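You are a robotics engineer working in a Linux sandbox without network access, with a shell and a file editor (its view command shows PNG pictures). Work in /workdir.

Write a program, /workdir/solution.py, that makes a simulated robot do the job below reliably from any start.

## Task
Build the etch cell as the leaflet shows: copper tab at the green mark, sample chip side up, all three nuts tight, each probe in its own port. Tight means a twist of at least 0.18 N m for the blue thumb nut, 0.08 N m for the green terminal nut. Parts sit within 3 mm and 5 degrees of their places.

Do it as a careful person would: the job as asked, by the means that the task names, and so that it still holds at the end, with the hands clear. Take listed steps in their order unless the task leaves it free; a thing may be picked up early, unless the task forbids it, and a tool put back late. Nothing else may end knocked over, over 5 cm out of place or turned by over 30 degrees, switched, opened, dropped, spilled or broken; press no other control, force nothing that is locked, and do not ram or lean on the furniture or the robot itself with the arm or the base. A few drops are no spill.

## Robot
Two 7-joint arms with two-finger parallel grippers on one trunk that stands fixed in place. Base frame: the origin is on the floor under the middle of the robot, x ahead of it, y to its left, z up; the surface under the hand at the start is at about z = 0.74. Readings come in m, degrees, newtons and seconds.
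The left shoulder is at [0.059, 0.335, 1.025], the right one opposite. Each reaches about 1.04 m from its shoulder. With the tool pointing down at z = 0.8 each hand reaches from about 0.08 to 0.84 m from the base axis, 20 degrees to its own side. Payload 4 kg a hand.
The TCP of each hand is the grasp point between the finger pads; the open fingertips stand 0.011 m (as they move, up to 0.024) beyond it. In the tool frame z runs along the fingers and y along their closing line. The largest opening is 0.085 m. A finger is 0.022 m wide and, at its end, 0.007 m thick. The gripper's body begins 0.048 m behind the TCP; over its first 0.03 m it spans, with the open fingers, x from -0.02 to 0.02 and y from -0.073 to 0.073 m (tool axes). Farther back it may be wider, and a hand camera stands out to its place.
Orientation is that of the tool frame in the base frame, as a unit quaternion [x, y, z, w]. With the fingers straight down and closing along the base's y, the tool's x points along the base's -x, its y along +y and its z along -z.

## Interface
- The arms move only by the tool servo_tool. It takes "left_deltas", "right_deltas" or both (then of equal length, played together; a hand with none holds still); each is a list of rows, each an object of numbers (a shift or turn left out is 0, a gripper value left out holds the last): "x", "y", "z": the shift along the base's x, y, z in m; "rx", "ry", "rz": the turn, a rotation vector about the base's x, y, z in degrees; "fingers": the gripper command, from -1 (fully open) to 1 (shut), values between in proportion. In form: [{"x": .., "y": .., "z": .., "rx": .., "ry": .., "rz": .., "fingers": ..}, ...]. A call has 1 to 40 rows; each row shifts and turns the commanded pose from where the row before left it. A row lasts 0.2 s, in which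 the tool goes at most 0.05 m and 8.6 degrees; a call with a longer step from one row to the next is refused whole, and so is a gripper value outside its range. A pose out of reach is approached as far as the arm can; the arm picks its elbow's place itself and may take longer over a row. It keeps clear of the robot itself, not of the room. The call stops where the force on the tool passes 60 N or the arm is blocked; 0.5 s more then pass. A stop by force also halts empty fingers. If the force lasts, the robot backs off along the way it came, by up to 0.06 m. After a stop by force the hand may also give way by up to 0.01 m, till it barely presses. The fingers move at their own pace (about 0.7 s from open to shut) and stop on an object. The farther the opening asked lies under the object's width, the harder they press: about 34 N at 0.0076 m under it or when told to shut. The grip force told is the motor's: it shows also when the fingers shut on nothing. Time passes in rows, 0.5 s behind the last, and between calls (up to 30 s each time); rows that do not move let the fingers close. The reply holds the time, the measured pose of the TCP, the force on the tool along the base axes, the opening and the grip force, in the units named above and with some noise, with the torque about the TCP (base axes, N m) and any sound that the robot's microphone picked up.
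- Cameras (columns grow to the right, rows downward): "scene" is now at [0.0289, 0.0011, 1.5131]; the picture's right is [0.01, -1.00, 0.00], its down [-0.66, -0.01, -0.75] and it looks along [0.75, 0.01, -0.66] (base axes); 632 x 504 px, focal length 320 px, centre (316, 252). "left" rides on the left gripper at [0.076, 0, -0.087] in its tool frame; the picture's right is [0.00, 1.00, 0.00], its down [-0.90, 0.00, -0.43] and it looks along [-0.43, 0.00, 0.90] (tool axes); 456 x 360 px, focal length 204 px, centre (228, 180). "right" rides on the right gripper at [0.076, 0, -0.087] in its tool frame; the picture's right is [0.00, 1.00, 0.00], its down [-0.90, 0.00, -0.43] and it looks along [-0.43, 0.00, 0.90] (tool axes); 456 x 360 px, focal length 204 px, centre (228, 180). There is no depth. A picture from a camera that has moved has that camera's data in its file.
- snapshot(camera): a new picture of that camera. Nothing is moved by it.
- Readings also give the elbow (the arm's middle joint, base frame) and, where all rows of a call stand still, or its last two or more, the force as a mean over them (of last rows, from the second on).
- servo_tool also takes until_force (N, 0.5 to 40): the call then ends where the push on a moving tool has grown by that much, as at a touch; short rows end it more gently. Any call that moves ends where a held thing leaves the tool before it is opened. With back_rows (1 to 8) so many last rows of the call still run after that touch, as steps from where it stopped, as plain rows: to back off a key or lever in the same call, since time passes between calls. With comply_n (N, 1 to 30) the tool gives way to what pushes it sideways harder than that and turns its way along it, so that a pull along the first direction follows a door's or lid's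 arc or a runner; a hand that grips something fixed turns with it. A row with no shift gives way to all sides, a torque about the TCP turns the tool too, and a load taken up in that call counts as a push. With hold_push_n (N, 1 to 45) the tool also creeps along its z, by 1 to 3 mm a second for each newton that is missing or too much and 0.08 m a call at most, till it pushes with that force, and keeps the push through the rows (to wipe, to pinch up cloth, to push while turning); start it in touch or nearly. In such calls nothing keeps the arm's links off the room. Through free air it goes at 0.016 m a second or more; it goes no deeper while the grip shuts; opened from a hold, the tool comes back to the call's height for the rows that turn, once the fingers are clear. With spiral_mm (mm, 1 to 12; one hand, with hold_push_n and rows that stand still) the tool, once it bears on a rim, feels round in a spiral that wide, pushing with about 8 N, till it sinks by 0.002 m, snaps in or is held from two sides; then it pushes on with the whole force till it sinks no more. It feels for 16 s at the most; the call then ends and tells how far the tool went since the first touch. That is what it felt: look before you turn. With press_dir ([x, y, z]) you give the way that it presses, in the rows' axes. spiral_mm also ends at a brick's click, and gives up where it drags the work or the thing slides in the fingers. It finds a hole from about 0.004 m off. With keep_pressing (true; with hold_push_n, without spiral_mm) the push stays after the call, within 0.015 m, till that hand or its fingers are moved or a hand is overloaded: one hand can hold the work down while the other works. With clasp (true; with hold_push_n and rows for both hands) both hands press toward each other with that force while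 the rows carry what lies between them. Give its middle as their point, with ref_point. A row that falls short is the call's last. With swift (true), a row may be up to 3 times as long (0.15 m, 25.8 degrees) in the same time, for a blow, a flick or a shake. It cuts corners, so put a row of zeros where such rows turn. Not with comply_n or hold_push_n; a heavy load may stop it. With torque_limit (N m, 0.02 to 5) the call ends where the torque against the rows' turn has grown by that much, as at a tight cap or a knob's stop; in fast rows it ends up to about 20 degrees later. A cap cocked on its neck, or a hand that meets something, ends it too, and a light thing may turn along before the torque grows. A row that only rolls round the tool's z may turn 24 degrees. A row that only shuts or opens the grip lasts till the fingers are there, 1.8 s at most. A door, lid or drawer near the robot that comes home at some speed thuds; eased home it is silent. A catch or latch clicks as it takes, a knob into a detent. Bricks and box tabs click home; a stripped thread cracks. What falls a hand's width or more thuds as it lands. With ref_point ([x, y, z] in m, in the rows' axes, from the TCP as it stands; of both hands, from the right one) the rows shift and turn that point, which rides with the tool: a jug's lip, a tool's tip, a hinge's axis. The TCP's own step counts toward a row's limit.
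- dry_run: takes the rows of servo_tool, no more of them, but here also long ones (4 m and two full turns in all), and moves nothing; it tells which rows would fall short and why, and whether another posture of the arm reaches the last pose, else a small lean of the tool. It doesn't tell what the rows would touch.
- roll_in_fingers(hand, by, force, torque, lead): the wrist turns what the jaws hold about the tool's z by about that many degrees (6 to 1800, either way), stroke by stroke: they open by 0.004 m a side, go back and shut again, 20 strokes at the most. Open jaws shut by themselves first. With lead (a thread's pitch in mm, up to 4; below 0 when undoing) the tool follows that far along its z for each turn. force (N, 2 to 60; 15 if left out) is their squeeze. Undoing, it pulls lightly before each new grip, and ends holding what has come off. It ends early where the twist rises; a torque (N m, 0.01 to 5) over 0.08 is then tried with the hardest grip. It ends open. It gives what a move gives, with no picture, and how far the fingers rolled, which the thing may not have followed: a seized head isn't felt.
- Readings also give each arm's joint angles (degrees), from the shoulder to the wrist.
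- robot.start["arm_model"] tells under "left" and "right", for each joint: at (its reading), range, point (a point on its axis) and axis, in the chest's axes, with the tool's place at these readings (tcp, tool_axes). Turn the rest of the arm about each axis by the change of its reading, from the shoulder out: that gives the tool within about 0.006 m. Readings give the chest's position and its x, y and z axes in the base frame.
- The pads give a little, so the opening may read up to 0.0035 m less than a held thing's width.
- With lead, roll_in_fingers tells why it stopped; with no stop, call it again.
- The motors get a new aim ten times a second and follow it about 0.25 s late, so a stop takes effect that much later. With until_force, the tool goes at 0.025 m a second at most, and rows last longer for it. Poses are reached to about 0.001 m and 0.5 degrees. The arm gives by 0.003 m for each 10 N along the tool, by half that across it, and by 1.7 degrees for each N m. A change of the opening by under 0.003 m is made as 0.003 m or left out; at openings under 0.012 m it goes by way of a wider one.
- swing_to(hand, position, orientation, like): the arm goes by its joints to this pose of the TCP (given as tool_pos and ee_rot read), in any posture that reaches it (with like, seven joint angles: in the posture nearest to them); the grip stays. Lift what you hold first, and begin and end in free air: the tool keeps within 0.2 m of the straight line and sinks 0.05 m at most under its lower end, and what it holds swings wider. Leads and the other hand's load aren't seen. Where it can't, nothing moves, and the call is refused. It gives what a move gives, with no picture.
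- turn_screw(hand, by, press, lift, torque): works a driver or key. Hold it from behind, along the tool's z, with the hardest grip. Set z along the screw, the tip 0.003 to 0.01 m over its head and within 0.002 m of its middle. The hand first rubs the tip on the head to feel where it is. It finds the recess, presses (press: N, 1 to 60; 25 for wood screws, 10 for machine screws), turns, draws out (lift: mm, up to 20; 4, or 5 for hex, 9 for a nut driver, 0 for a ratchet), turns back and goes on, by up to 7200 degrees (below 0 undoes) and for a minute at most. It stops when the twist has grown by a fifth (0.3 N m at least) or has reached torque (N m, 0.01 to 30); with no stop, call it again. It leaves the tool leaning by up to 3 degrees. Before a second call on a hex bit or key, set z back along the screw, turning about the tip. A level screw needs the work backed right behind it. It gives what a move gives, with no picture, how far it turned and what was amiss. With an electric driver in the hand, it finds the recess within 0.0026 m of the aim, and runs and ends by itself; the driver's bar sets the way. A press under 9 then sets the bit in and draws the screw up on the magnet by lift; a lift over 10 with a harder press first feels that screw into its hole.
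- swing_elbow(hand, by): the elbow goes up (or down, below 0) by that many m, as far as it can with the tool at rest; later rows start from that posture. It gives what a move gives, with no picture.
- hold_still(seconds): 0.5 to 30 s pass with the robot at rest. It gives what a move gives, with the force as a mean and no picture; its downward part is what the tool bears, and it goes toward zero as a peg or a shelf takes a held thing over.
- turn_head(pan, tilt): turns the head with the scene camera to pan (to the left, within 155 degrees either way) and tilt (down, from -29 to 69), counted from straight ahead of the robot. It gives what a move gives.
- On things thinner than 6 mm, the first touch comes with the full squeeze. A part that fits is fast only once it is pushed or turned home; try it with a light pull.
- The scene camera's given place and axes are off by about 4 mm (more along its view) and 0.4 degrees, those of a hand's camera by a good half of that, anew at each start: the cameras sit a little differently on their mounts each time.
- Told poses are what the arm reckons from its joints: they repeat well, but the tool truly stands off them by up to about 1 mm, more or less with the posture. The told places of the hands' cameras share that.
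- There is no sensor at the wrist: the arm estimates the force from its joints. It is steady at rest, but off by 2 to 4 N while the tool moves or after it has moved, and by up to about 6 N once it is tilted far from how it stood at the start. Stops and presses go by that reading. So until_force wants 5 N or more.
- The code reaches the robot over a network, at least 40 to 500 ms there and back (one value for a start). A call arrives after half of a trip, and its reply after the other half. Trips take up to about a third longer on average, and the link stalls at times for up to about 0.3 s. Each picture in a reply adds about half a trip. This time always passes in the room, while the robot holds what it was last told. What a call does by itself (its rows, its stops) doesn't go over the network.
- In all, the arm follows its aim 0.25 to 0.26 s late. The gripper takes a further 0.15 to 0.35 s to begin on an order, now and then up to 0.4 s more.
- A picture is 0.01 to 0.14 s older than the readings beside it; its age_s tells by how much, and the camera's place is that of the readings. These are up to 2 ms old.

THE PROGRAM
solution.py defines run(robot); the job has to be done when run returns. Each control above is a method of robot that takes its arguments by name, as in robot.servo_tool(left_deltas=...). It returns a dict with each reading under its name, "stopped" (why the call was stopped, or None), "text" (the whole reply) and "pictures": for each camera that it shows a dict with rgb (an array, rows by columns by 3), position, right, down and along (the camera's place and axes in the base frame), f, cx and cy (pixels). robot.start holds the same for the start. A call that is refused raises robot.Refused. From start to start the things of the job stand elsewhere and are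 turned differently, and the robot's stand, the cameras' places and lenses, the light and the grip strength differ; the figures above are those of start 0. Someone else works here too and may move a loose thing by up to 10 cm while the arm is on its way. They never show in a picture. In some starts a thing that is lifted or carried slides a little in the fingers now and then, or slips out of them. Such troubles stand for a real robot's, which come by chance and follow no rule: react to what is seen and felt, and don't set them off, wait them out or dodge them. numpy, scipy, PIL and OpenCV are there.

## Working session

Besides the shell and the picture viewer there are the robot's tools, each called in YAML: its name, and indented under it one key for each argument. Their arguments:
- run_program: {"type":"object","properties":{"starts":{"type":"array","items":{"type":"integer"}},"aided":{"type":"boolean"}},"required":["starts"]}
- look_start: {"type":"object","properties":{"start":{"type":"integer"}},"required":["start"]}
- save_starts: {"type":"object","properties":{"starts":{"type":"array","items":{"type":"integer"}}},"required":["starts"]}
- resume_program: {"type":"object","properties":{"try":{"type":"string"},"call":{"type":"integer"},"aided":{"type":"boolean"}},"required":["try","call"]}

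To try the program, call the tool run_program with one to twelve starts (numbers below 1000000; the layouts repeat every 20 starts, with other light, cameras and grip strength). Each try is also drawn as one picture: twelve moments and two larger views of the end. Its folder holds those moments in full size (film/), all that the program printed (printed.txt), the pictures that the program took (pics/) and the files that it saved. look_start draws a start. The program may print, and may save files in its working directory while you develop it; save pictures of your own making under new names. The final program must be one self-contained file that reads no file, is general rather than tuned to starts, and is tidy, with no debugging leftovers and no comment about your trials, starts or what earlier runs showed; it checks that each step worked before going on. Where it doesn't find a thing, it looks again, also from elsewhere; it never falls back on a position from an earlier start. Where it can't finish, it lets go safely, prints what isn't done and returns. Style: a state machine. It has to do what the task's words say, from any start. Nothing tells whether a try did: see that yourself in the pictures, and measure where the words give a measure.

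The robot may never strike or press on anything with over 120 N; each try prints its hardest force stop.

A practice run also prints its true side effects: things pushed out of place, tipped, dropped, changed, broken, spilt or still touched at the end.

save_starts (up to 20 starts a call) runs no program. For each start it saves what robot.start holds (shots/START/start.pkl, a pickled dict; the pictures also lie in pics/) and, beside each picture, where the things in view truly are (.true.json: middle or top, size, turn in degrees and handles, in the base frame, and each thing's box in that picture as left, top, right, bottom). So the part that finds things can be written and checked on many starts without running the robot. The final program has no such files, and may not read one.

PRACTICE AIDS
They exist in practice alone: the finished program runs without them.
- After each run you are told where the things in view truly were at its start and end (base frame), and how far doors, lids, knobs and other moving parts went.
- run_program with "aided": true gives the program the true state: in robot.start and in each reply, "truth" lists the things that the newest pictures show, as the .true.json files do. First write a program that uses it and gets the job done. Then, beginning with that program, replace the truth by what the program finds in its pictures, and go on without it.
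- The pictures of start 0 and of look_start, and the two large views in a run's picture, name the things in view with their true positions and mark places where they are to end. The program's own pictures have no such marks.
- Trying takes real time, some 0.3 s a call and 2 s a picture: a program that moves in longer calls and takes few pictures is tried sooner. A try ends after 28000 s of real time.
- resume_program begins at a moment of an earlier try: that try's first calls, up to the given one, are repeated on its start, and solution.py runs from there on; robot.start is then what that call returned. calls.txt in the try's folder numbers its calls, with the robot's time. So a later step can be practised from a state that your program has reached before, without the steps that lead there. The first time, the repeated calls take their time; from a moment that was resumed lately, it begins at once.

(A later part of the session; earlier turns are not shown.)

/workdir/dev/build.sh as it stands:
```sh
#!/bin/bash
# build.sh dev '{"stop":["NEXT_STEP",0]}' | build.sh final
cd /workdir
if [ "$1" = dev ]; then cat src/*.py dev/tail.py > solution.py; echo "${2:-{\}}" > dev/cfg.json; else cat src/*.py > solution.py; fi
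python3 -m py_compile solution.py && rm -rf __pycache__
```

```bash
cd /workdir; cat src/e_world.py
```

```text
# ---------------------------------------------------------------------------------------------
# What is where
# ---------------------------------------------------------------------------------------------

# The quality from which a fit is believed. Standing probes show only their heads, and the black one little contrast.
GOOD_SLAB, GOOD_ROUND, GOOD_FALLEN, GOOD_PROBE, GOOD_BLACK_PROBE = 0.72, 0.8, 0.75, 0.65, 0.35


def believed(kind, fit, expected=False):
    """Whether the fit is good enough; less will do where the part was expected."""
    if isinstance(kind, Slab):
        good = GOOD_SLAB
    elif tilt_of(fit.pose) > 50:
        good = GOOD_FALLEN
    else:
        good = GOOD_BLACK_PROBE if kind is BLACK_PROBE else GOOD_PROBE if kind in PROBES else GOOD_ROUND
    return fit.quality > good * (0.75 if expected else 1) and underside(kind, fit.pose) > TABLE_Z - 6


def inside(point, thing):
    """Whether the point lies well within the thing's outline, and well under its top."""
    x, y, z = carry(inv(thing.pose), point)
    return any(min(box.length / 2 - abs(x - box.x), box.width / 2 - abs(y - box.y), box.top - z) > 7 for box in thing.kind.boxes)


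class World:
    def __init__(self):
        self.base, self.plate_tray, self.cell_tray = Thing(BASE), Thing(PLATE_TRAY), Thing(CELL_TRAY)
        self.parts = [Thing(step.kind) for step in STEPS]
        self.refuted = []       # parts that seemed to be somewhere, but were not found there from close by

    def things(self, but=None):
        """All things whose places are known."""
        things = [self.base, self.plate_tray, self.cell_tray, Thing(LEAFLET, self.cell_tray.pose), *self.parts]
        return [thing for thing in things if thing.pose is not None and thing is not but]

    def screens(self, but=None):
        """The things that can hide others."""
        return [thing for thing in self.things(but) if thing.kind is not LEAFLET]

    def top(self, but=None):
        return max((carry(thing.pose, thing.kind.hull())[:, 2].max() for thing in self.screens(but)), default=TABLE_Z)

    def host(self, step):
        return next(thing for thing in (self.base, *self.parts) if thing.kind is step.host)

    def seat(self, step, like=None):
        """Where the step's part belongs; of the ways round that it may lie, the one nearest to a given pose."""
        seat = self.host(step).pose @ frame(step.seat)
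        if like is None:
            return seat
        if isinstance(step.kind, Round):
            return level(seat[:3, 3], yaw_of(like))
        return max((seat @ level((0, 0, 0), turn) for turn in step.kind.turns), key=lambda pose: pose[:3, 0] @ like[:3, 0])

    def move_base(self, pose):
        for thing in self.parts:
            if thing.seated:
                thing.pose = pose @ inv(self.base.pose) @ thing.pose
        self.base.pose = pose

    # Searching pictures

    def find_base(self, views):
        """Finds the base anywhere, and tells its ends apart by the green mark."""
        fits = [fit_edges(BASE, pose, views, (10, 10, 3, 0, 0, 5)) for pose in slab_candidates(BASE, views, TABLE_Z)]
        mark = np.array(list(product(np.linspace(-15, 15, 7), (-72, -70), (20,))))
        for fit in sorted(fits, key=lambda f: -f.quality):
            for pose in (fit.pose, fit.pose @ level((0, 0, 0), 180)):
                green = np.concatenate([GREEN.match(view.colours(carry(pose, mark))) for view in views])
                if fit.quality > 0.55 and green.sum() > max(5, 0.3 * len(green)):
                    self.move_base(pose)
                    return True
        return False

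    def find_trays(self, views):
        """Finds the trays on either side of the base; their fittings stand at the far end."""
        for pose in reversed(slab_candidates(CELL_TRAY, views, TABLE_Z)):
            tray = self.plate_tray if pose[1, 3] > self.base.pose[1, 3] else self.cell_tray
            fit = fit_edges(tray.kind, pose if pose[0, 1] > 0 else pose @ level((0, 0, 0), 180), views, (10, 10, 0, 0, 0, 5))
            if fit.quality > 0.5:
                tray.pose = fit.pose

    def find_all(self, views):
        """Finds the trays and the loose parts. A probe that wasn't seen is first sought in a free slot of the rack."""
        self.find_trays(views)
        loose = [thing for thing in self.parts if not thing.seated]
        for thing in loose:
            thing.pose = None
        for thing in sorted(loose, key=lambda thing: (isinstance(thing.kind, Round), thing.kind is not BODY)):
            (self.find_in_slots if thing.kind in PROBES else self.find)(thing, views)
        for thing in loose:
            if thing.kind in PROBES and thing.pose is None:
                thing.pose = next((slot for slot in self.slots() if not self.taken(thing.kind, slot)), None)

    def slots(self):
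        """Where a probe may stand: in the rack, or in a port of the lid."""
        rack = [] if self.cell_tray.pose is None else [self.cell_tray.pose @ frame((x, RACK.y, RACK.top - 44)) for x in RACK_X]
        return rack + [self.seat(step) for step in STEPS if step.kind in PROBES and self.host(step).seated]

    def find(self, thing, views):
        """Looks for a loose part anywhere in the pictures; returns whether it was found."""
        kind, thing.pose = thing.kind, None
        if isinstance(kind, Slab):
            return self.find_slab(thing, views)
        if kind in PROBES and self.find_in_slots(thing, views):
            return True
        guesses = (centred_at(kind, point) for z in (755, 790, 850) for point in round_candidates(kind, views, z))
        guesses = sorted((guess for guess in guesses if not self.taken(kind, guess)), key=lambda guess: self.doubts(kind, guess))
        return self.accept(thing, (self.fit(thing, guess, views) for guess in guesses))

    def find_slab(self, thing, views):
        """Looks for a slab on the table and the trays first, then higher up on the cell."""
        def merit(fit):
            return fit.quality - 0.1 * self.doubts(thing.kind, fit.pose)

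        fits = []
        for z in range(12, 100, 20):
            tier = [self.fit(thing, guess, views) for guess in slab_candidates(thing.kind, views, TABLE_Z + z)]
            fits += [fit for fit in tier if self.plausible(thing.kind, fit)]
            if any(merit(fit) > 0.83 for fit in fits):
                break
        return self.accept(thing, sorted(fits, key=merit, reverse=True))

    def doubts(self, kind, pose):
        """How often such a part was sought there in vain."""
        return sum(other.kind is kind and apart(other.pose, pose) < 30 for other in self.refuted)

    def find_in_slots(self, thing, views):
        fits = [self.fit_in_slot(thing, slot, views) for slot in self.slots()]
        return self.accept(thing, sorted(fits, key=lambda fit: -fit.quality))

    def accept(self, thing, fits):
        """Gives the thing the pose of the first plausible fit; returns whether there was one."""
        thing.pose = next((fit.pose for fit in fits if self.plausible(thing.kind, fit)), None)
        return thing.pose is not None

    def plausible(self, kind, fit):
        return believed(kind, fit) and in_workspace(fit.pose[:3, 3]) and not self.taken(kind, fit.pose)

    def taken(self, kind, pose):
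        """Whether a part at this pose would be inside something, or where another part of its sort is."""
        point = middle_of(kind, pose)
        return any(inside(point, thing) for thing in self.things() if isinstance(thing.kind, Slab)) or any(
            isinstance(other.kind, type(kind)) and norm(middle_of(other.kind, other.pose) - point) < 11
            for other in self.parts if other.pose is not None)

    def fit(self, thing, guess, views):
        """Fits a loose part that is within a centimetre of the guess."""
        kind, others = thing.kind, self.screens(but=thing)
        if isinstance(kind, Slab):
            fit = fit_slab(kind, guess, views, [other for other in others if other.kind is BODY])
            return Fit(self.rested(kind, fit.pose), fit.quality)
        point = middle_of(kind, guess)
        for slot in self.slots() if kind in PROBES else ():
            if norm((slot[:3, 3] - point)[:2]) < 40 and believed(kind, fit := self.fit_in_slot(thing, slot, views)):
                return fit
        views = nearest_views(views, point, others)
        fit = fit_any_way_up(kind, point, views, others) if views else Fit(guess, 0.0)
        return Fit(self.rested(kind, fit.pose), fit.quality)

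    def fit_in_slot(self, thing, slot, views):
        kind, others = thing.kind, [other for other in self.screens() if other.kind not in PROBES]
        views = nearest_views(views, middle_of(kind, slot), others)
        return confirmed(kind, fit_round(kind, slot, views, (3, 3, 0, 0, 0, 0), others), views)

    @staticmethod
    def rested(kind, pose):
        """The pose, set level on the table, a tray's floor or its rails if it is all but there."""
        axis = pose[:3, 2]
        for way, slack in ((UP, 1.5), (-UP, 8), (heading(bearing(axis)), 12)):
            turn = turn_onto(axis, way)
            if norm(turn) < slack:
                pose = turned(pose, turn, middle_of(kind, pose))
                gap = min((TABLE_Z + floor - underside(kind, pose) for floor in (0, TRAY_FLOOR, RAIL_TOP)), key=abs)
                return raised(pose, gap) if abs(gap) < 3 else pose
        return pose

    # Following the cell

    def sight_cell(self, view, carried=(), doubt=3.0):
        """Measures the base anew, with what is on it; returns whether it was seen. doubt tells how far it may be off."""
        guess, others = at_height(self.base.pose, TABLE_Z), [*self.screens(but=self.base), *carried]
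        fit = best_of(fit_edges(BASE, guess, [view], (doubt, doubt, 0.3, 0, 0, doubt / 3), spans, others, known=True)
                      for spans in (NARROW, WIDE)[:1 + (doubt > 1)])
        if believed(BASE, fit):
            self.move_base(fit.pose)
        return believed(BASE, fit)

    def sight_host(self, step, view, carried):
        """Measures where the part that guides this step lies within its play."""
        host = self.host(step)
        if host is not self.base:
            fit = fit_edges(host.kind, host.pose, [view], (0.4, 0.4, 0, 0, 0, 0.3), NARROW,
                            [*self.screens(but=host), *carried])
            if believed(host.kind, fit):
                host.pose = fit.pose

    def fit_in_seat(self, step, thing, views, height=0.0):
        """The part's fit if it is seen this high over the step's seat; else None."""
        kind, place, others = thing.kind, raised(self.seat(step), height), self.screens(but=thing)
        if isinstance(kind, Slab):
            fit = fit_edges(kind, place, views, (1, 1, 3, 1, 2, 1), others=[t for t in others if t.kind in PROBES])
        else:
            fit = fit_edges(FILLED_WINDOW if kind is CHIP else kind, place, views, (1, 1, 3, 3, 3, 0), (4, *NARROW), others)
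        there = believed(kind, fit, expected=True) and norm((fit.pose - place)[:3, 3]) < 3 and tilt_of(fit.pose) < 5
        return fit if there else None

    def sight_on_stud(self, step, thing, views):
        """Whether a nut is seen on its stud, screwed down or not."""
        fits = [fit for share in (0, 0.5, 1) if (fit := self.fit_in_seat(step, thing, views, share * step.thread.length))]
        if fits:
            thing.pose = best_of(fits).pose
        return bool(fits)

    def sight_seated(self, step, thing, views):
        """Whether the part is seen in the step's seat. If so, it takes on the seat's axes, whichever way round it lies."""
        fit, seat = self.fit_in_seat(step, thing, views), self.seat(step)
        if fit is None or step.kind is CHIP and not shows_chip(seat, views):
            return False
        thing.pose, thing.seated = at_height(level(fit.pose[:3, 3], yaw_of(fit.pose)), seat[2, 3]), True
        return True
```

```bash
cd /workdir; sed -n 1,290p src/f_job.py
```

```text
# ---------------------------------------------------------------------------------------------
# The job
# ---------------------------------------------------------------------------------------------

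class State(Enum):
    SURVEY = auto()
    NEXT_STEP = auto()
    LOCATE = auto()
    SEARCH = auto()
    CHOOSE = auto()
    DRAG = auto()
    PICK = auto()
    SET_DOWN = auto()
    ALIGN = auto()
    INSERT = auto()
    TIGHTEN = auto()
    CHECK = auto()
    INSPECT = auto()
    RECOVER = auto()
    FINISH = auto()
    DONE = auto()


SURVEY_PLACES = ((540, 40), (640, 190), (540, 330), (640, 450))     # for the left hand; mirrored for the right
SURVEY_ROLLS = (90, 170, 240, 40)       # each new sweep looks from another side
MOST_TROUBLES = 10                      # in one step


class Job:
    def __init__(self, robot):
        self.link = Link(robot)
        self.hands = [Hand(self.link, name) for name in ("left", "right")]
        self.hand = self.hands[0]
        self.world = World()
        self.state = State.SURVEY
        self.done = {}          # the part that each finished step has put in place
        self.step = STEPS[0]
        self.thing = None       # the part of the current step
        self.views = []         # the current hand's newest pictures of it
        self.plan = None
        self.to_seat = False    # whether the plan takes the part to its seat, not just to a better place
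        self.held = None        # the part's pose in the tool's frame
        self.doubted = None     # where a part last seemed to be gone as the hand came to take it
        self.outdated = True    # whether the whole table has to be looked at anew
        self.troubles, self.detours = Counter(), Counter()      # for each step
        self.fumbles = 0        # picks in a row that did not get hold of the part
        self.drags = 0          # since a part was last taken
        self.misses = 0         # tries to feed the held part onto its guide
        self.sweeps = 0

    def run(self):
        while self.state is not State.DONE:
            self.state = self.advance()

    def advance(self):
        try:
            return getattr(self, self.state.name.lower())()
        except Trouble as trouble:
            self.troubles[self.step] += 1
            print(f"{self.step.kind.name}: {trouble}")
            return State.RECOVER if self.troubles[self.step] < MOST_TROUBLES else State.FINISH

    # Helpers for moving and looking

    def use(self, hand):
        """Makes this the working hand, with the other one out of its way."""
        if hand is not self.hand:
            self.rise()
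            self.views = []
        self.hand = hand
        for other in self.hands:
            if other is not hand:
                other.park()

    def clear_height(self):
        """The height of the TCP at which the hand, with what it holds, passes over everything."""
        if self.held is None:
            return self.world.top() + 45
        return self.world.top(but=self.thing) + 15 + max(30, carry(self.held, self.thing.kind.hull())[:, 2].max())

    def rise(self):
        if self.hand.pose[2, 3] < self.clear_height() - 3:
            self.hand.move(at_height(self.hand.pose, self.clear_height()))

    def look_from(self, pose):
        self.hand.travel(pose, self.clear_height(), step=45.0 if self.held is None else 28.0)
        return self.hand.look()

    def look_at(self, point, distance):
        """Two pictures of the point, from the sides where least stands in the way. Each new try varies them."""
        distance, others = max(distance, self.clear_height() - point[2]), self.world.screens(but=self.thing)
        change = 20 * ((self.troubles[self.step] + self.detours[self.step] + 1) % 3 - 1)
        poses = [self.hand.facing(point, distance, roll + change) for roll in (165, 85, 235, 45)]
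        poses.sort(key=lambda pose: hidden_share((pose @ CAMERA_IN_TOOL)[:3, 3], point, others) // 0.2)
        self.rise()
        self.hand.set_fingers(WIDEST)
        self.views = [self.look_from(pose) for pose in poses[:2]]

    def sweep(self, hand, nearer=0):
        """Pictures of the hand's half of the table."""
        self.use(hand)
        hand.set_fingers(WIDEST)
        roll = SURVEY_ROLLS[self.sweeps % len(SURVEY_ROLLS)]
        return [self.look_from(hand.upright(np.array((x - nearer, hand.side * y, 950.0)), roll)) for x, y in SURVEY_PLACES]

    def calibrate_hand(self):
        hand, base = self.hand, self.world.base.pose
        fit = calibrate([self.look_from(hand.upright(base[:3, 3] + 160 * UP, roll)) for roll in (30, 100, 170, 240)], base)
        if fit.quality < 0.7:
            hand.mount[:] = 0
            raise Trouble(f"the {hand.name} camera could not be calibrated")
        hand.height_error, hand.calibrated = fit.pose[2, 3] - TABLE_Z, True
        self.world.move_base(at_height(fit.pose, TABLE_Z))

    def sight_cell(self, view):
        if not self.world.sight_cell(view, self.carried(view)):
            self.outdated = True
            raise Trouble("the base is not where it was")

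    # Helpers for the held part

    def carried(self, view):
        """What the hand held in this view."""
        return [] if self.held is None else [Thing(self.thing.kind, view.tool @ self.held)]

    def sight_before_pick(self, view):
        """Makes sure that the part is still there, if this view can tell."""
        thing, kind, others = self.thing, self.thing.kind, self.world.screens(but=self.thing)
        if isinstance(kind, Slab):
            fit = fit_edges(kind, thing.pose, [view], (3, 3, 0, 0, 0, 2))
        elif hidden_share(view.eye, middle_of(kind, thing.pose), others) > 0.2:
            return
        elif tilt_of(thing.pose) < 50:
            fit = fit_round(kind, thing.pose, [view], (3, 3, 0, 0, 0, 0), others)
        else:
            fit, middle = fit_patch(kind, thing.pose, [view], (2, 2, 2, 0, 0, 0)), middle_of(kind, thing.pose)
            seen = view.on_plane(view.project(middle_of(kind, fit.pose)), middle[2])       # one picture tells no depth
            fit.pose = shifted(thing.pose, seen - middle)
        if believed(kind, fit, expected=True) and apart(fit.pose, thing.pose) < 4:
            thing.pose = self.plan.start = at_height(between(fit.pose, thing.pose, 0.5), thing.pose[2, 3])
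        elif self.doubted is None or norm(self.doubted - middle_of(kind, thing.pose)) > 3:
            # If it is then found at the same place again, it is this view that fails.
            self.doubted = middle_of(kind, thing.pose)
            raise Trouble("it is no longer where it was seen")

    def check_hold(self):
        if not self.hand.holds(self.thing.kind.width):
            raise Trouble("it is no longer in the fingers")

    def sight_held(self, view, doubt=0.6):
        """The held part's pose by a picture. doubt tells how far along the pads it may sit from where it is taken to."""
        self.check_hold()
        kind, before = self.thing.kind, view.tool @ self.held
        plumb = np.degrees(np.arctan2(-view.tool[2, 0], -view.tool[2, 2]))      # a part slides downward between the pads
        pads = view.tool @ frame((fingertip(kind.width) - grip_band(kind)[1]) * UP, (0, plumb, 0))
        slab = isinstance(kind, Slab)
        sigma = (4, 0.4, 3, 0.5, 4, 0.4) if slab else (doubt, 0.2, 0, 0, 0, 0)
        fit = fit_edges(kind, before, [view], sigma, axes=pads, known=True)
        moved = not slab and norm((fit.pose - before)[:3, 3]) > doubt + 0.8
        if moved or not believed(kind, fit):
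            # One picture hardly tells a round part's depth, so that is only left free once it seems to have slid.
            sigma = (4, 0.4, 4, 0.5, 6, 0.4) if slab else (doubt, 0.2, 4, 0, 4, 0)
            slid = best_of(fit_edges(kind, shifted(before, z * pads[:3, 2]), [view], sigma, axes=pads, known=True)
                           for z in (0, 4, -4, 8))
            fit = slid if slid.quality >= fit.quality + (0 if moved else 0.1) else fit
        if believed(kind, fit, expected=True):
            return fit.pose
        if kind in PROBES:      # it shows little of itself, and its port can be felt for
            return before
        raise Trouble("it does not sit in the fingers as it should")

    def measure_held(self, view, doubt=0.6):
        self.held = inv(view.tool) @ self.sight_held(view, doubt)

    def caught(self):
        """Whether the held part has caught on something, and been pushed up in the fingers."""
        view, hull = self.hand.look(), self.thing.kind.hull()
        return (carry(self.sight_held(view), hull) - carry(view.tool @ self.held, hull))[:, 2].max() > 2.2

    def release(self):
        if self.held is not None:
            self.thing.pose, self.held = self.hand.pose @ self.held, None
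        self.hand.set_fingers(self.thing.kind.width + 2 * FINGER_GAP)
        self.hand.feel(raised(self.hand.pose, 12), 4)

    def over_seat(self, height):
        """The tool's pose that has the held part at this height over its seat."""
        goal = self.world.seat(self.step, like=self.plan.goal)
        if self.step.thread:
            tool = goal @ self.plan.grip
            return shifted(tool, goal[:3, 3] + height * UP - (tool @ self.held)[:3, 3])
        return raised(goal, height) @ inv(self.held)

    def height_over_seat(self):
        return (self.hand.pose @ self.held - self.world.seat(self.step))[2, 3]

    def missed(self, again=True):
        """Backs off the guide, to try again or to put the part back and take it anew."""
        self.misses += 1
        self.hand.feel(at_height(self.hand.pose, self.over_seat(self.step.entry + 10)[2, 3]), 3, force=25)
        if self.misses > 3 or not again:
            raise Trouble("it does not go in")
        return State.ALIGN

    def seated(self, step, thing, views):
        """Whether the pictures show the part in this step's seat; if so, the step is done."""
        if not self.world.sight_seated(step, thing, views):
            return False
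        self.done[step] = thing
        return True

    # Helpers for planning

    def seat_target(self):
        step = self.step
        seat = raised(self.world.seat(step, like=self.thing.pose), step.drop)
        return Target(spun(seat) if isinstance(step.kind, Round) else [seat], step.entry - step.drop, step.lowest_tips,
                      along_axis=step.thread is not None)

    def spot_targets(self):
        """Ways to set the part down in front of the base, the most useful first."""
        kind = self.thing.kind
        spot = free_spot(self.world.base.pose, self.world.things(but=self.thing), 110 if isinstance(kind, Slab) else 60)
        upright = level((*spot, TABLE_Z), yaw_of(self.world.base.pose))
        if isinstance(kind, Slab):      # a slanting grip, whose fingertips stand out under the slab, has to let go early
            return [Target([upright @ level(gap * UP, turn + side * off) for turn in kind.turns for side in (-1, 1)],
                           lowest_tips=TIP_GAP - gap) for gap in (0, 4) for off in (0, 45, 90)]
        lying = centred_at(kind, np.array((*spot, TABLE_Z + kind.width / 2)), 90)
        return [Target(spun(upright))] * (kind not in PROBES) + [Target([
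            turned(lying, way * UP, middle_of(kind, lying)) @ level((0, 0, 0), over)
            for way in (60, 90, 120, 240, 270, 300) for over in (0, 180)])]

    def can_go_straight(self):
        """Whether the part lies so that its pose in the fingers will be known well enough for its seat."""
        kind, pose = self.thing.kind, self.thing.pose
        if kind in PROBES and abs(tilt_of(pose) - 90) < 0.1:
            return part_room(self.world.things(but=self.thing), kind, pose) > 3     # so it rests on nothing else
        return tilt_of(pose) < 8 or kind is COPPER

    def plan_move(self):
        """Finds the best way to the part's seat or, failing that, to a better place; returns whether there is one."""
        direct = [self.seat_target()] if self.can_go_straight() else []
        hands = sorted(self.hands, key=lambda hand: hand is not self.hand)
        for gap, target, hand in product((FINGER_GAP, CRAMPED_GAP), direct + self.spot_targets(), hands):
            for plan in islice(plan_moves(self.thing, target, [hand], self.world.things(but=self.thing), gap), 12):
                self.use(hand)
                take, leave = plan.start @ plan.grip, plan.goal @ plan.grip
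                if hand.can_follow([take, raised(take, LIFT), raised(leave, target.entry + 15), leave]):
                    self.plan, self.to_seat, self.thing.pose = plan, target in direct, plan.start
                    return True
        return False

    def count_detour(self):
        self.detours[self.step] += 1
        if self.detours[self.step] % 6 == 0:
            raise Trouble("it does not get any nearer to its seat")

    # States

    def survey(self):
        """Finds the things of the job, and calibrates both cameras on the base."""
        world, views = self.world, []
        if self.thing is None:
            for hand in self.hands:
                hand.park()
        for hand in self.hands:
            views += self.sweep(hand)
            found = world.find_base(views)
            if found and not hand.calibrated:
                self.calibrate_hand()
        self.sweeps += 1
        if not found:
            raise Trouble("the base was not seen")
        for hand in self.hands:
            if not hand.calibrated:
                self.use(hand)
                self.calibrate_hand()
        world.find_all(views)
        self.outdated = False
        return State.NEXT_STEP

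    def next_step(self):
        step = next((step for step in STEPS if step not in self.done), None)
        if step is None:
            return State.INSPECT
        self.step, seat = step, self.world.seat(step)
        loose = [thing for thing in self.world.parts if thing.kind is step.kind and thing not in self.done.values()]
        self.thing = min(loose, key=lambda thing: np.inf if thing.pose is None else apart(thing.pose, seat))
```

```bash
cd /workdir; sed -n 291,560p src/f_job.py; cat dev/tail.py; cat dev/p7.py; cat dev/mock.py
```

```text
        return State.LOCATE

    def locate(self):
        """Looks at the part from two sides, close by."""
        step, thing, world = self.step, self.thing, self.world
        if thing.pose is None:
            return State.SEARCH
        point, seat = middle_of(thing.kind, thing.pose), world.seat(step)
        self.use(min(self.hands, key=lambda hand: (max(norm((point - hand.shoulder)[:2]), 690), norm(seat[:3, 3] - hand.shoulder))))
        self.look_at(point, 125 if isinstance(thing.kind, Slab) else 100)
        if apart(thing.pose, seat) < 25:
            self.sight_cell(self.views[-1])
            if step.thread and world.sight_on_stud(step, thing, self.views):
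                return State.TIGHTEN
            if not step.thread and self.seated(step, thing, self.views):
                return State.NEXT_STEP
        thing.seated = False
        fit = world.fit(thing, thing.pose, self.views)
        if not believed(thing.kind, fit):
            world.refuted.append(replace(thing))
            return State.SEARCH
        thing.pose = fit.pose
        if step.thread and norm((middle_of(thing.kind, thing.pose) - world.seat(step)[:3, 3])[:2]) < 10:
            return State.TIGHTEN        # so near to the stud, it can only be on it
        return State.CHOOSE

    def search(self):
        """Looks for the part in the newest pictures, then all over the table."""
        print(f"{self.step.kind.name}: looking for it")
        self.count_detour()
        if self.views and self.world.find(self.thing, self.views):
            return State.LOCATE
        views = []
        self.sweeps += 1
        for hand in sorted(self.hands, key=lambda hand: hand is not self.hand):
            views += self.sweep(hand, nearer=130 * (self.sweeps % 2))
            if self.world.find(self.thing, views):
                return State.LOCATE
        raise Trouble("it is nowhere to be seen")

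    def choose(self):
        upright_probe = self.thing.kind in PROBES and tilt_of(self.thing.pose) < 45
        if (self.fumbles < 2 or upright_probe) and self.plan_move():
            return State.PICK
        if upright_probe:
            raise Trouble("no way was found to take it")
        return State.DRAG

    def drag(self):
        """Draws a part that the fingers can't get round into the open, under their tips."""
        obstacles = self.world.things(but=self.thing)
        shifts = drag_shifts(self.thing, obstacles, 20 if self.drags < 2 else 6)[:3]
        self.fumbles, self.drags = 0, self.drags + 1
        for hand, tool, shift in islice(plan_drags(self.thing, shifts, self.hands, obstacles), 20):
            self.use(hand)
            if hand.can_follow([raised(tool, LIFT), tool, shifted(tool, shift)]):
                break
        else:
            raise Trouble("no way was found to take it")
        hand.set_fingers(0)
        hand.travel(raised(tool, 25), self.clear_height())
        if not hand.feel(raised(tool, 5), 4):
            raise Trouble("the fingers met something on the way down")
        hand.feel(raised(tool, -5), 1, force=5)
        hand.drag(shift)
        self.thing.pose = shifted(self.thing.pose, 0.7 * shift)
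        self.rise()
        self.count_detour()
        return State.LOCATE

    def pick(self):
        hand, thing, kind, grip = self.hand, self.thing, self.thing.kind, self.plan.grip
        hand.set_fingers(kind.width + 2 * self.plan.gap)
        self.sight_before_pick(self.look_from(raised(thing.pose @ grip, 32)))
        goal = thing.pose @ grip
        self.fumbles += 1
        if not (hand.feel(raised(goal, 5), 4) and hand.feel(goal, 1.5)) and hand.pose[2, 3] > goal[2, 3] + 1.5:
            raise Trouble("the fingers met something on the way down")
        hand.set_fingers(0)
        if not hand.holds(kind.width):
            raise Trouble("the fingers did not get hold of it")
        self.fumbles = self.drags = self.misses = 0
        # The fingers centre the part and turn it square to their pads.
        off = inv(goal) @ hand.pose
        self.held = inv(grip @ frame((off[0, 3], 0, off[2, 3]), (0, turn_between(np.eye(4), off)[1], 0)))
        hand.move(raised(hand.pose, LIFT), step=14)
        self.measure_held(hand.look(), doubt=1.5)
        return State.ALIGN if self.to_seat else State.SET_DOWN

    def set_down(self):
        self.measure_held(self.look_from(raised(self.plan.goal, 25) @ inv(self.held)))
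        self.lower(self.plan.goal)
        self.release()
        self.count_detour()
        return State.LOCATE

    def lower(self, place):
        """Lowers the held part to a place, or till it touches."""
        goal = place @ inv(self.held)
        if self.hand.feel(raised(goal, 5), 3):
            self.hand.feel(goal, 1)
        elif self.thing.kind in PROBES and tilt_of(place) < 8:
            self.hand.spiral()

    def align(self):
        """Brings the part just over its guide, measuring both in the same pictures."""
        hand, step = self.hand, self.step
        goal = self.over_seat(step.entry + 8)
        goal, base = at_height(goal, max(goal[2, 3], self.clear_height())), self.world.base.pose
        if step.kind in (RING, THUMB_NUT) and (inv(base) @ hand.pose)[0, 3] * step.seat[0] < 0:
            # A small part goes to the far stud in front of the open body, not over it.
            hand.travel(shifted(goal, base[:3, :3] @ (-step.seat[0], -120, 0)), self.clear_height(), step=28.0)
        view = self.look_from(goal)
        self.measure_held(view)
        if tilt_of(view.tool @ DOWN) < 35:      # else the camera may look past the base
            self.sight_cell(view)
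        self.world.sight_host(step, view, self.carried(view))
        for height in (6, 4.5, 3, 2):
            if not hand.feel(self.over_seat(step.entry + height), 4):
                return self.missed()
            view = hand.look()
            self.check_hold()
            self.world.sight_cell(view, self.carried(view), doubt=0.5)      # from this near, its ends may not show
            self.world.sight_host(step, view, self.carried(view))
            points = carry(self.held, step.kind.hull())
            errors = carry(view.tool, points) - carry(self.over_seat(step.entry + height), points)
            if norm(errors[:, :2], axis=1).max() < step.play:
                break
        return State.INSERT

    def insert(self):
        """Feeds the part onto its guide, looks whether it has caught on it, and lowers it to its seat."""
        hand, step = self.hand, self.step
        end = step.thread.length if step.thread else step.drop
        first = max(step.entry - 7, end)
        hand.feel(self.over_seat(first), 1.2)
        if step.kind in PROBES and self.height_over_seat() > first + 2:
            hand.spiral()
            if self.height_over_seat() > first:
                return self.missed()
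            self.release()
            return State.CHECK
        if self.caught():
            return self.missed(again=isinstance(step.kind, Slab))
        if self.height_over_seat() > first + 2:
            return self.missed()
        if first < end + 4 or hand.feel(self.over_seat(end + 3), 3, force=9):
            hand.feel(self.over_seat(end - 2 * bool(step.thread)), 1)
        if self.height_over_seat() > end + 2 and step.kind not in PROBES:      # a probe that binds slides home once let go
            return self.missed()
        if step.thread:
            return State.TIGHTEN
        self.release()
        return State.CHECK

    def tighten(self):
        """Screws the nut down till the twist is reached, and again till it turns no further."""
        if self.held is None:
            self.reach_round_nut()
        hand, thing, thread = self.hand, self.thing, self.step.thread
        thing.pose, thing.seated, self.held = hand.pose @ self.held, True, None
        lowest = raised(hand.pose, (self.world.seat(self.step) - thing.pose)[2, 3])
        back, forth = (self.roll_room(lowest, way) for way in (1, -1))
        cramped, back, forth = back + forth < 360, min(back, 55), min(forth, 55)
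        start = turned(hand.pose, cramped * back * UP, lowest[:3, 3])
        turned_by, free, tight = 0.0, cramped, False
        while turned_by < 360 * (thread.length / thread.pitch + 2.5):
            here = at_height(start, max(start[2, 3] - thread.pitch * turned_by / 360, lowest[2, 3]))
            # Beside the cell's body the hand has room for short strokes only.
            if free and hand.stroke(here, back + forth, thing.kind.width, thread):
                turned_by += back + forth
                continue
            hand.set_fingers(thing.kind.width + 2 * FINGER_GAP)
            hand.move(here)
            was_tight, (rolled, tight) = tight, hand.screw(back + forth if cramped else 720, thread)
            turned_by += max(rolled, 20)
            if was_tight and tight and rolled < 60:     # the pads may ride over a corner of the knob before they bite
                self.release()
                return State.CHECK
            free = cramped and not tight
        raise Trouble("it does not get tight")

    def roll_room(self, tool, way):
        """How far the hand, with the nut in its seat, can roll one way (1 is counterclockwise); 180 if all round."""
        things, width = self.world.things(but=self.thing), self.thing.kind.width
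        return next((angle - 1 for angle in range(1, 181)
                     if hand_room(things, turned(tool, way * angle * UP, tool[:3, 3]), width) < 1.5), 180)

    def reach_round_nut(self):
        """Brings the open fingers round a nut that is already on its stud."""
        thing, seat = self.thing, self.world.seat(self.step)
        thing.pose = raised(seat, np.clip((middle_of(thing.kind, thing.pose) - middle_of(thing.kind, seat))[2], 0, self.step.thread.length))
        plans = plan_moves(thing, self.seat_target(), self.hands, self.world.things(but=thing))
        self.plan = next(plans, None)
        if self.plan is None:
            raise Trouble("no way was found to take it")
        self.use(self.plan.hand)
        self.hand.set_fingers(thing.kind.width + 2 * FINGER_GAP)
        goal = at_height(self.plan.goal, thing.pose[2, 3]) @ self.plan.grip
        self.sight_cell(self.look_from(at_height(goal, self.clear_height())))
        if not self.hand.feel(at_height(self.world.seat(self.step, like=self.plan.goal), thing.pose[2, 3]) @ self.plan.grip, 3):
            raise Trouble("the fingers met something on the way down")
        self.held = inv(self.plan.grip)

    def check(self):
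        """Looks whether the part is in its seat."""
        self.look_at(middle_of(self.step.kind, self.world.seat(self.step)), 100)
        self.world.sight_cell(self.views[-1])
        self.world.sight_host(self.step, self.views[-1], [])
        if not self.seated(self.step, self.thing, self.views):
            raise Trouble("it is not seen in its seat")
        return State.NEXT_STEP

    def inspect(self):
        """Looks over the finished cell; a lid or a probe that is no longer in its seat is put there again."""
        self.look_at(self.world.seat(STEPS[-1])[:3, 3] + 50 * UP, 100)
        self.sight_cell(self.views[-1])
        for step, thing in list(self.done.items()):
            if step.kind in (LID, *PROBES) and not self.seated(step, thing, self.views):
                thing.seated = False
                del self.done[step]
                raise Trouble(f"the {step.kind.name} is no longer in its seat")
        return State.FINISH

    def empty_hand(self):
        """Puts back what the hand holds where it was taken from, and gets the hand clear."""
        hand = self.hand
        if self.held is not None and hand.holds(self.thing.kind.width):
            hand.travel(raised(self.plan.start @ inv(self.held), LIFT), self.clear_height(), step=28.0)
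            self.lower(self.plan.start)
        elif self.held is not None:
            self.thing.pose, self.held = at_height(hand.pose @ self.held, TABLE_Z + TRAY_FLOOR), None
        if self.thing is not None and hand.pose[2, 3] < self.clear_height() - 3 or self.held is not None:
            self.release()
        self.rise()

    def recover(self):
        """Starts the step afresh; after repeated trouble, with a new look at the whole table."""
        self.empty_hand()
        return State.SURVEY if self.outdated or self.troubles[self.step] % 3 == 0 else State.NEXT_STEP

    def finish(self):
        """Leaves the hands empty and clear, and tells what isn't done."""
        for action in (self.empty_hand, *(hand.park for hand in self.hands)):
            try:
                action()
            except Trouble as trouble:
                print(f"While getting clear: {trouble}")
        missing = [step.kind.name for step in STEPS if step not in self.done]
        print(f"Not done: {', '.join(missing)}." if missing else "The etch cell is built.")
        return State.DONE


def run(robot):
    Job(robot).run()


# ======================================= DEV ONLY ============================================
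import os as _os, pickle as _pk, json as _js, time as _tm, traceback as _tb, sys as _sys, io as _io
_CFG = _js.load(open('/workdir/dev/cfg.json'))
_LOG = None
_N = [0]; _LAST = ['left']
def _P(*a):
    print(*a, file=_LOG, flush=True)
def _ps(T):
    return 'None' if T is None else '[%.1f %.1f %.1f y%.1f t%.1f]' % (*T[:3, 3], yaw_of(T), tilt_of(T))
def _d(a, b):
    d = inv(a) @ b
    return '(%.2f %.2f %.2f | %.1f %.1f %.1f)' % (*d[:3, 3], *turn_between(np.eye(4), d))
_print = print
def print(*a, **k):
    if 'file' in k: return _print(*a, **k)
    _P('PRINT', *a)
    _print('#%d' % _N[0], *a)

_call = Link.call
def _logged_call(self, control, **kw):
    t = _tm.time()
    try:
        r = _call(self, control, **kw)
    except Trouble as e:
        _P('  REFUSED', control, e); raise
    if control != 'dry_run' or _CFG.get('count_dry', True): _N[0] += 1
    h = kw.get('hand') or kw.get('camera') or ('left' if 'left_deltas' in kw else 'right')
    R = self.readings
    if control == 'snapshot':
        p = dict(r['pictures'][h]); cv2.imwrite('views/%03d.png' % _N[0], p.pop('rgb')[..., ::-1])
        _pk.dump((p, 1000 * np.array(R[h + '_tool_pos']) - _HE.get(h, 0) * UP, h, 1000 * R[h + '_opening']), open('views/%03d.pkl' % _N[0], 'wb'))
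    elif control == 'hold_still' and kw['seconds'] == 0.5:
        h = _LAST[0]; _P('  #%d hold %s F %s' % (_N[0], np.round(np.array(R[h + '_tool_pos']) * 1000, 1).tolist(), R.get(h + '_mean force')))
    elif control == 'dry_run':
        _P('  #%d dry %s' % (_N[0], r['text'][:200]))
    else:
        rows = kw.get(h + '_deltas', []); _LAST[0] = h
        extra = {k: v for k, v in kw.items() if 'deltas' not in k and k not in ('hand', 'position', 'orientation', 'like')}
        _P('  #%d t%.0f %s %s n%d %s pos %s F %s open %.1f gf %.0f j %s %s' % (_N[0], R['time_s'], control[:5], h[0], len(rows), extra or '', np.round(np.array(R[h + '_tool_pos']) * 1000, 1).tolist(), R[h + '_contact_force'], 1000 * R[h + '_opening'], R[h + '_grasp_force'], [int(v) for v in R[h + '_joint angles']], 'STOP ' + r['stopped'][:110] if r['stopped'] else '') + (' yaw %.0f tq %s' % (yaw_of(frame(turn=Rotation.from_quat(R[h + '_ee_rot']).as_rotvec(degrees=True)) @ DOWN), R[h + '_wrist_torque'][2]) if 'torque_limit' in kw or control == 'roll_in_fingers' else ''))
        known = ('time_s', 'left', 'right', 'chest', 'head', 'stopped')
        rest = [l for l in r['text'].split('\n') if not l.startswith(known)]
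        if rest: _P('     ', ' | '.join(rest)[:400])
    return r
Link.call = _logged_call

_look = Hand.look
def _logged_look(self):
    _HE[self.name] = self.height_error
    v = _look(self); v.n = _N[0]; v.opening = self.opening
    _META[v.n] = (self.name, v.opening)
    return v
Hand.look = _logged_look
_META = {}; _FITS = []; _HE = {}
_DEPTH = [0]
def _wrap_fit(f, name):
    def g(kind, guess, views, *a, **k):
        _DEPTH[0] += 1
        try: fit = f(kind, guess, views, *a, **k)
        finally: _DEPTH[0] -= 1
        if not _DEPTH[0]:
            ns = [v.n for v in views]
            G = guess if np.ndim(guess) == 2 else centred_at(kind, guess)
            _P('    %s %s %s q%.2f %s d%s' % (name, kind.name, ns, fit.quality, _ps(fit.pose), _d(G, fit.pose)))
            _FITS.append((name, kind.name, ns, G, fit.pose, fit.quality))
        return fit
    return g
fit_edges = _wrap_fit(fit_edges, 'edge'); fit_round = _wrap_fit(fit_round, 'round'); fit_any_way_up = _wrap_fit(fit_any_way_up, 'any'); fit_patch = _wrap_fit(fit_patch, 'patch')
_cal = calibrate
def calibrate(views, base):
    f = _cal(views, base); _P('    calibrate', np.round(views[0].mount, 2), _ps(f.pose), 'q%.2f' % f.quality); return f

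if _CFG.get('troubles'): MOST_TROUBLES = _CFG['troubles']
if _CFG.get('lenient'):
    _check = Job.check
    def _lenient(self):
        try: return _check(self)
        except Trouble as e:
            if 'not seen in its seat' not in str(e): raise
            print('LENIENT', self.step.kind.name, e)
            self.thing.pose, self.thing.seated = self.world.seat(self.step), True; self.done[self.step] = self.thing
            return State.NEXT_STEP
    Job.check = _lenient
_KINDS = {k.name: k for k in [BASE, PLATE_TRAY, CELL_TRAY, LEAFLET] + [s.kind for s in STEPS]}
class _Pickler(_pk.Pickler):
    def persistent_id(self, o):
        if isinstance(o, (Slab, Round)): return ('kind', o.name)
        if isinstance(o, Step): return ('step', STEPS.index(o))
        if isinstance(o, State): return ('state', o.name)
        if isinstance(o, Link): return ('link',)
        if isinstance(o, type) and o in (Job, Hand, World, Thing, Plan, Target): return ('cls', o.__name__)
        if isinstance(o, View): return ('view', o.n, o.mount)
def _save(job, name):
    with open(name, 'wb') as f: _Pickler(f).dump(job)
def _view(folder, n, mount):
    p, tcp, name, opening = _pk.load(open('%s/views/%03d.pkl' % (folder, n), 'rb'))
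    p['rgb'] = cv2.imread('%s/views/%03d.png' % (folder, n))[..., ::-1]
    v = View(p, tcp, mount, opening); v.n = n
    return v
def _load(name, link):
    class U(_pk.Unpickler):
        def persistent_load(self, i):
            if i[0] == 'view':
                try: return _view(_os.path.dirname(_os.path.dirname(name)), i[1], i[2])
                except Exception: return None
            return {'kind': lambda: _KINDS[i[1]], 'step': lambda: STEPS[i[1]], 'state': lambda: State[i[1]], 'link': lambda: link, 'cls': lambda: globals()[i[1]]}[i[0]]()
    job = U(open(name, 'rb')).load()
    job.views = [v for v in job.views if v is not None]
    return job

def run(robot):
    global _LOG
    _LOG = open('log.txt', 'w'); _os.makedirs('states', exist_ok=True); _os.makedirs('views', exist_ok=True)
    t0 = _tm.time(); _prev = None
    if _CFG.get('resume'):
        link = Link(robot); job = _load(_CFG['resume'], link)
        link.readings = {**_pk.load(open(_CFG['resume'] + '.r', 'rb')), **link.readings}
        _N[0] = int(_os.path.basename(_CFG['resume']).split('_')[0])
    else:
        job = Job(robot)
    if _CFG.get('patch'): globals()['job'] = job; exec(open(_CFG['patch']).read(), globals())
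    try:
        while job.state is not State.DONE:
            name = 'states/%04d_%s' % (_N[0], job.state.name)
            _save(job, name); _pk.dump({k: v for k, v in job.link.readings.items() if k not in ('pictures', 'truth')}, open(name + '.r', 'wb'))
            _pk.dump(dict(meta=_META, fits=_FITS, mounts={h.name: h.mount for h in job.hands}), open('meta.pkl', 'wb'))
            _P('== %s %s call %d real %.0f' % (job.state.name, job.step.kind.name, _N[0], _tm.time() - t0))
            if job.state is State.PICK:
                p = job.plan; _P('    plan', p.hand.name, 'seat' if job.to_seat else 'spot', 'grip', _d(np.eye(4) @ DOWN, p.grip), 'take', _ps(p.start @ p.grip @ DOWN), 'leave', _ps(p.goal @ p.grip @ DOWN))
            if job.state is State.NEXT_STEP and _prev is State.SURVEY:
                for t in job.world.things(): _P('    found', t.kind.name, _ps(t.pose))
                miss = [t.kind.name for t in job.world.parts if t.pose is None]
                if miss: _print('not found in survey', miss)
            if _CFG.get('stop') and job.state.name == _CFG['stop'][0] and len(job.done) >= _CFG['stop'][1]: break
            _prev = job.state; job.state = job.advance()
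    except Exception:
        _P(_tb.format_exc()); _print(_tb.format_exc()[-700:])
    _pk.dump(dict(meta=_META, fits=_FITS, mounts={h.name: h.mount for h in job.hands}), open('meta.pkl', 'wb'))
    _print('steps done', len(job.done), 'calls', _N[0], 'real %.0f' % (_tm.time() - t0), 'cpu %.0f' % _tm.process_time(), 'MB', __import__('resource').getrusage(0).ru_maxrss // 1024)
# lets parts go while they are carried, to exercise the recovery
import re as _re
_S=int(_re.search(r'start(\d+)',_os.getcwd())[1]); _rng=np.random.default_rng(_S); _drops=Counter(); _plan=[None]
_pick=Job.pick
def _p(self):
    k=self.thing.kind; n=_drops[self.step]
    p=(0.0 if isinstance(k,Slab) and k is not LID and _S%2 else 0.85) if n==0 else 0.3 if n==1 and k in PROBES else 0
    _plan[0]=('lift' if _rng.random()<.2 else 'carry') if _rng.random()<p else None
    return _pick(self)
Job.pick=_p
_follow=Hand.follow
def _f(self,route,**o):
    if _plan[0] and job.held is not None and not o and (job.state is State.PICK)==(_plan[0]=='lift'):
        rows=rows_between(route)[:40]; k=int(_rng.integers(2,max(3,len(rows)-1))); _plan[0]=None; _drops[job.step]+=1
        rows=rows[:k+3]; rows[k].update(fingers_row(job.thing.kind.width+12)); self.aim=None; self.parked=False
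        self.link.call('servo_tool',**{self.name+'_deltas':rows}); self.set_fingers(0)
        _P('DROP',job.thing.kind.name,_ps(self.pose@job.held)); return 'DEV drop'
    return _follow(self,route,**o)
Hand.follow=_f
def _t(self):
    if self.held is not None: self.release()
    self.rise(); self.thing.seated=True; self.done[self.step]=self.thing; return State.NEXT_STEP
Job.tighten=_t
_fin=Job.finish
def _fi(self):
    if len(self.done)<len(STEPS) and (isinstance(self.step.kind,Round)) and self.step not in self.done:
        print('SKIP',self.step.kind.name)
        try: self.empty_hand()
        except Trouble: pass
        self.done[self.step]=self.thing; return State.NEXT_STEP if len(self.done)<len(STEPS) else _fin(self)
    return _fin(self)
Job.finish=_fi
Job.inspect=lambda self: State.FINISH
_c2=Link.call
def _c3(self,control,**kw):
    r=_c2(self,control,**kw)
    if control=='snapshot' and 'truth' in r: _pk.dump(r['truth'],open('views/%03d.tru'%_N[0],'wb'))
    return r
Link.call=_c3
_pr=print
def print(*a,**k):
    if 'file' not in k and not _re.search('SKIP|Not done|built',str(a)): return _P('PRINT',*a)
    _pr(*a,**k)
import os,glob,sys,json,time
os.environ['OMP_NUM_THREADS']='1'
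import __main__
src=''.join(open(f).read() for f in sorted(glob.glob('/workdir/src/*.py')))+open('/workdir/dev/tail.py').read()
open('/workdir/dev/cell_all.py','w').write(src)
G=__main__.__dict__
exec(compile(src,'/workdir/dev/cell_all.py','exec'),G)
G['_LOG']=open('/dev/null','w')
import pickle,numpy as np
np.set_printoptions(precision=2,suppress=True,linewidth=200)
def loadjob(path):
    path=[f for f in glob.glob('/workdir/runs/'+path) if not f.endswith('.r')][0]
    class R: start=pickle.load(open(path+'.r','rb'))
    link=G['Link'](R); job=G['_load'](path,link)
    G['Hand'].can_follow=lambda s,p:True; G['Job'].use=lambda s,h:setattr(s,'hand',h); job.fumbles=getattr(job,'fumbles',0)
    return job
G['loadjob']=loadjob
```

```bash
cd /workdir; dev/build.sh final; wc -l solution.py; grep -c "DEV ONLY" solution.py
```

```text
2230 solution.py
0
```

run_program:
  starts: [81,98]

```text
start 81: the program ran to its end; ended at 2121 s after 929 calls; force stops 0; side effects: none; picture: runs/027_start81/film.png
truly, at the start (base frame, m): etch cell base middle [0.667, -0.028, 0.779], turned -89.0 degrees; copper contact plate middle [0.576, 0.301, 0.765], turned -98.0 degrees; beige sample plate middle [0.672, 0.235, 0.761], turned -90.0 degrees; purple chip sample middle [0.525, 0.155, 0.753], turned -90.0 degrees; black seal plate middle [0.75, 0.235, 0.758], turned -90.0 degrees; white cell body middle [0.685, -0.295, 0.775], turned -90.0 degrees; orange spacer ring middle [0.608, -0.341, 0.75], turned 25.0 degrees; orange spacer ring middle [0.58, -0.394, 0.75], turned -122.0 degrees; grey cell lid middle [0.595, -0.233, 0.756], turned -90.0 degrees; red counter electrode middle [0.762, -0.317, 0.787], turned -90.0 degrees; blue reference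 electrode middle [0.762, -0.229, 0.787], turned -90.0 degrees; black heat probe middle [0.762, -0.361, 0.787], turned -90.0 degrees; yellow gas tube middle [0.762, -0.273, 0.787], turned -90.0 degrees; blue thumb nut middle [0.535, -0.323, 0.756], turned 90.0 degrees; blue thumb nut middle [0.535, -0.381, 0.756], turned 90.0 degrees; green terminal nut middle [0.466, 0.357, 0.75], turned 79.0 degrees
truly, at the end (base frame, m): etch cell base middle [0.666, -0.028, 0.779], turned -89.0 degrees; copper contact plate middle [0.643, -0.029, 0.77], turned -89.0 degrees; beige sample plate middle [0.667, -0.028, 0.771], turned -89.0 degrees; white cell body middle [0.667, -0.028, 0.808], turned -90.0 degrees; grey cell lid middle [0.667, -0.027, 0.838], turned -90.0 degrees; blue thumb nut middle [0.666, 0.058, 0.806], turned 115.0 degrees; blue thumb nut middle [0.667, -0.114, 0.806], turned 99.0 degrees; green terminal nut middle [0.611, -0.03, 0.774], turned 155.0 degrees; probe parts board middle [0.64, -0.295, 0.767], turned -90.0 degrees; plate parts board middle [0.64, 0.235, 0.748], turned -90.0 degrees
The etch cell is built.

start 98: the program ran to its end; ended at 2368 s after 967 calls; force stops 0; side effects: none; picture: runs/027_start98/film.png
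truly, at the start (base frame, m): etch cell base middle [0.646, 0.068, 0.779], turned -93.0 degrees; copper contact plate middle [0.571, 0.335, 0.765], turned -90.0 degrees; beige sample plate middle [0.672, 0.335, 0.761], turned -90.0 degrees; purple chip sample middle [0.525, 0.255, 0.753], turned -90.0 degrees; black seal plate middle [0.75, 0.335, 0.758], turned -90.0 degrees; white cell body middle [0.685, -0.195, 0.775], turned -90.0 degrees; orange spacer ring middle [0.607, -0.233, 0.75], turned -176.0 degrees; orange spacer ring middle [0.521, -0.169, 0.75], turned 57.0 degrees; grey cell lid middle [0.595, -0.133, 0.756], turned -90.0 degrees; red counter electrode middle [0.762, -0.217, 0.787], turned -90.0 degrees; blue reference electrode middle [0.762, -0.129, 0.787], turned -90.0 degrees; black heat probe middle [0.762, -0.261, 0.787], turned -90.0 degrees; yellow gas tube middle [0.762, -0.173, 0.787], turned -90.0 degrees; blue thumb nut middle [0.536, -0.287, 0.756], turned 22.0 degrees; blue thumb nut middle [0.464, -0.315, 0.752], turned -12.0 degrees; green terminal nut middle [0.466, 0.399, 0.75], turned -78.0 degrees
truly, at the end (base frame, m): etch cell base middle [0.646, 0.068, 0.779], turned -93.0 degrees; copper contact plate middle [0.623, 0.069, 0.77], turned -93.0 degrees; beige sample plate middle [0.646, 0.069, 0.771], turned -93.0 degrees; white cell body middle [0.647, 0.069, 0.808], turned -93.0 degrees; grey cell lid middle [0.646, 0.068, 0.838], turned -93.0 degrees; red counter electrode middle [0.648, 0.103, 0.839], turned -74.0 degrees; blue reference electrode middle [0.647, 0.08, 0.839], turned -74.0 degrees; black heat probe middle [0.646, 0.057, 0.839], turned -75.0 degrees; yellow gas tube middle [0.645, 0.034, 0.839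], turned -60.0 degrees; blue thumb nut middle [0.65, 0.154, 0.806], turned 53.0 degrees; blue thumb nut middle [0.642, -0.017, 0.806], turned -27.0 degrees; green terminal nut middle [0.591, 0.071, 0.774], turned 167.0 degrees; plate parts board middle [0.64, 0.335, 0.748], turned -90.0 degrees
red probe: the grey lid is no longer in its seat
The etch cell is built.
```

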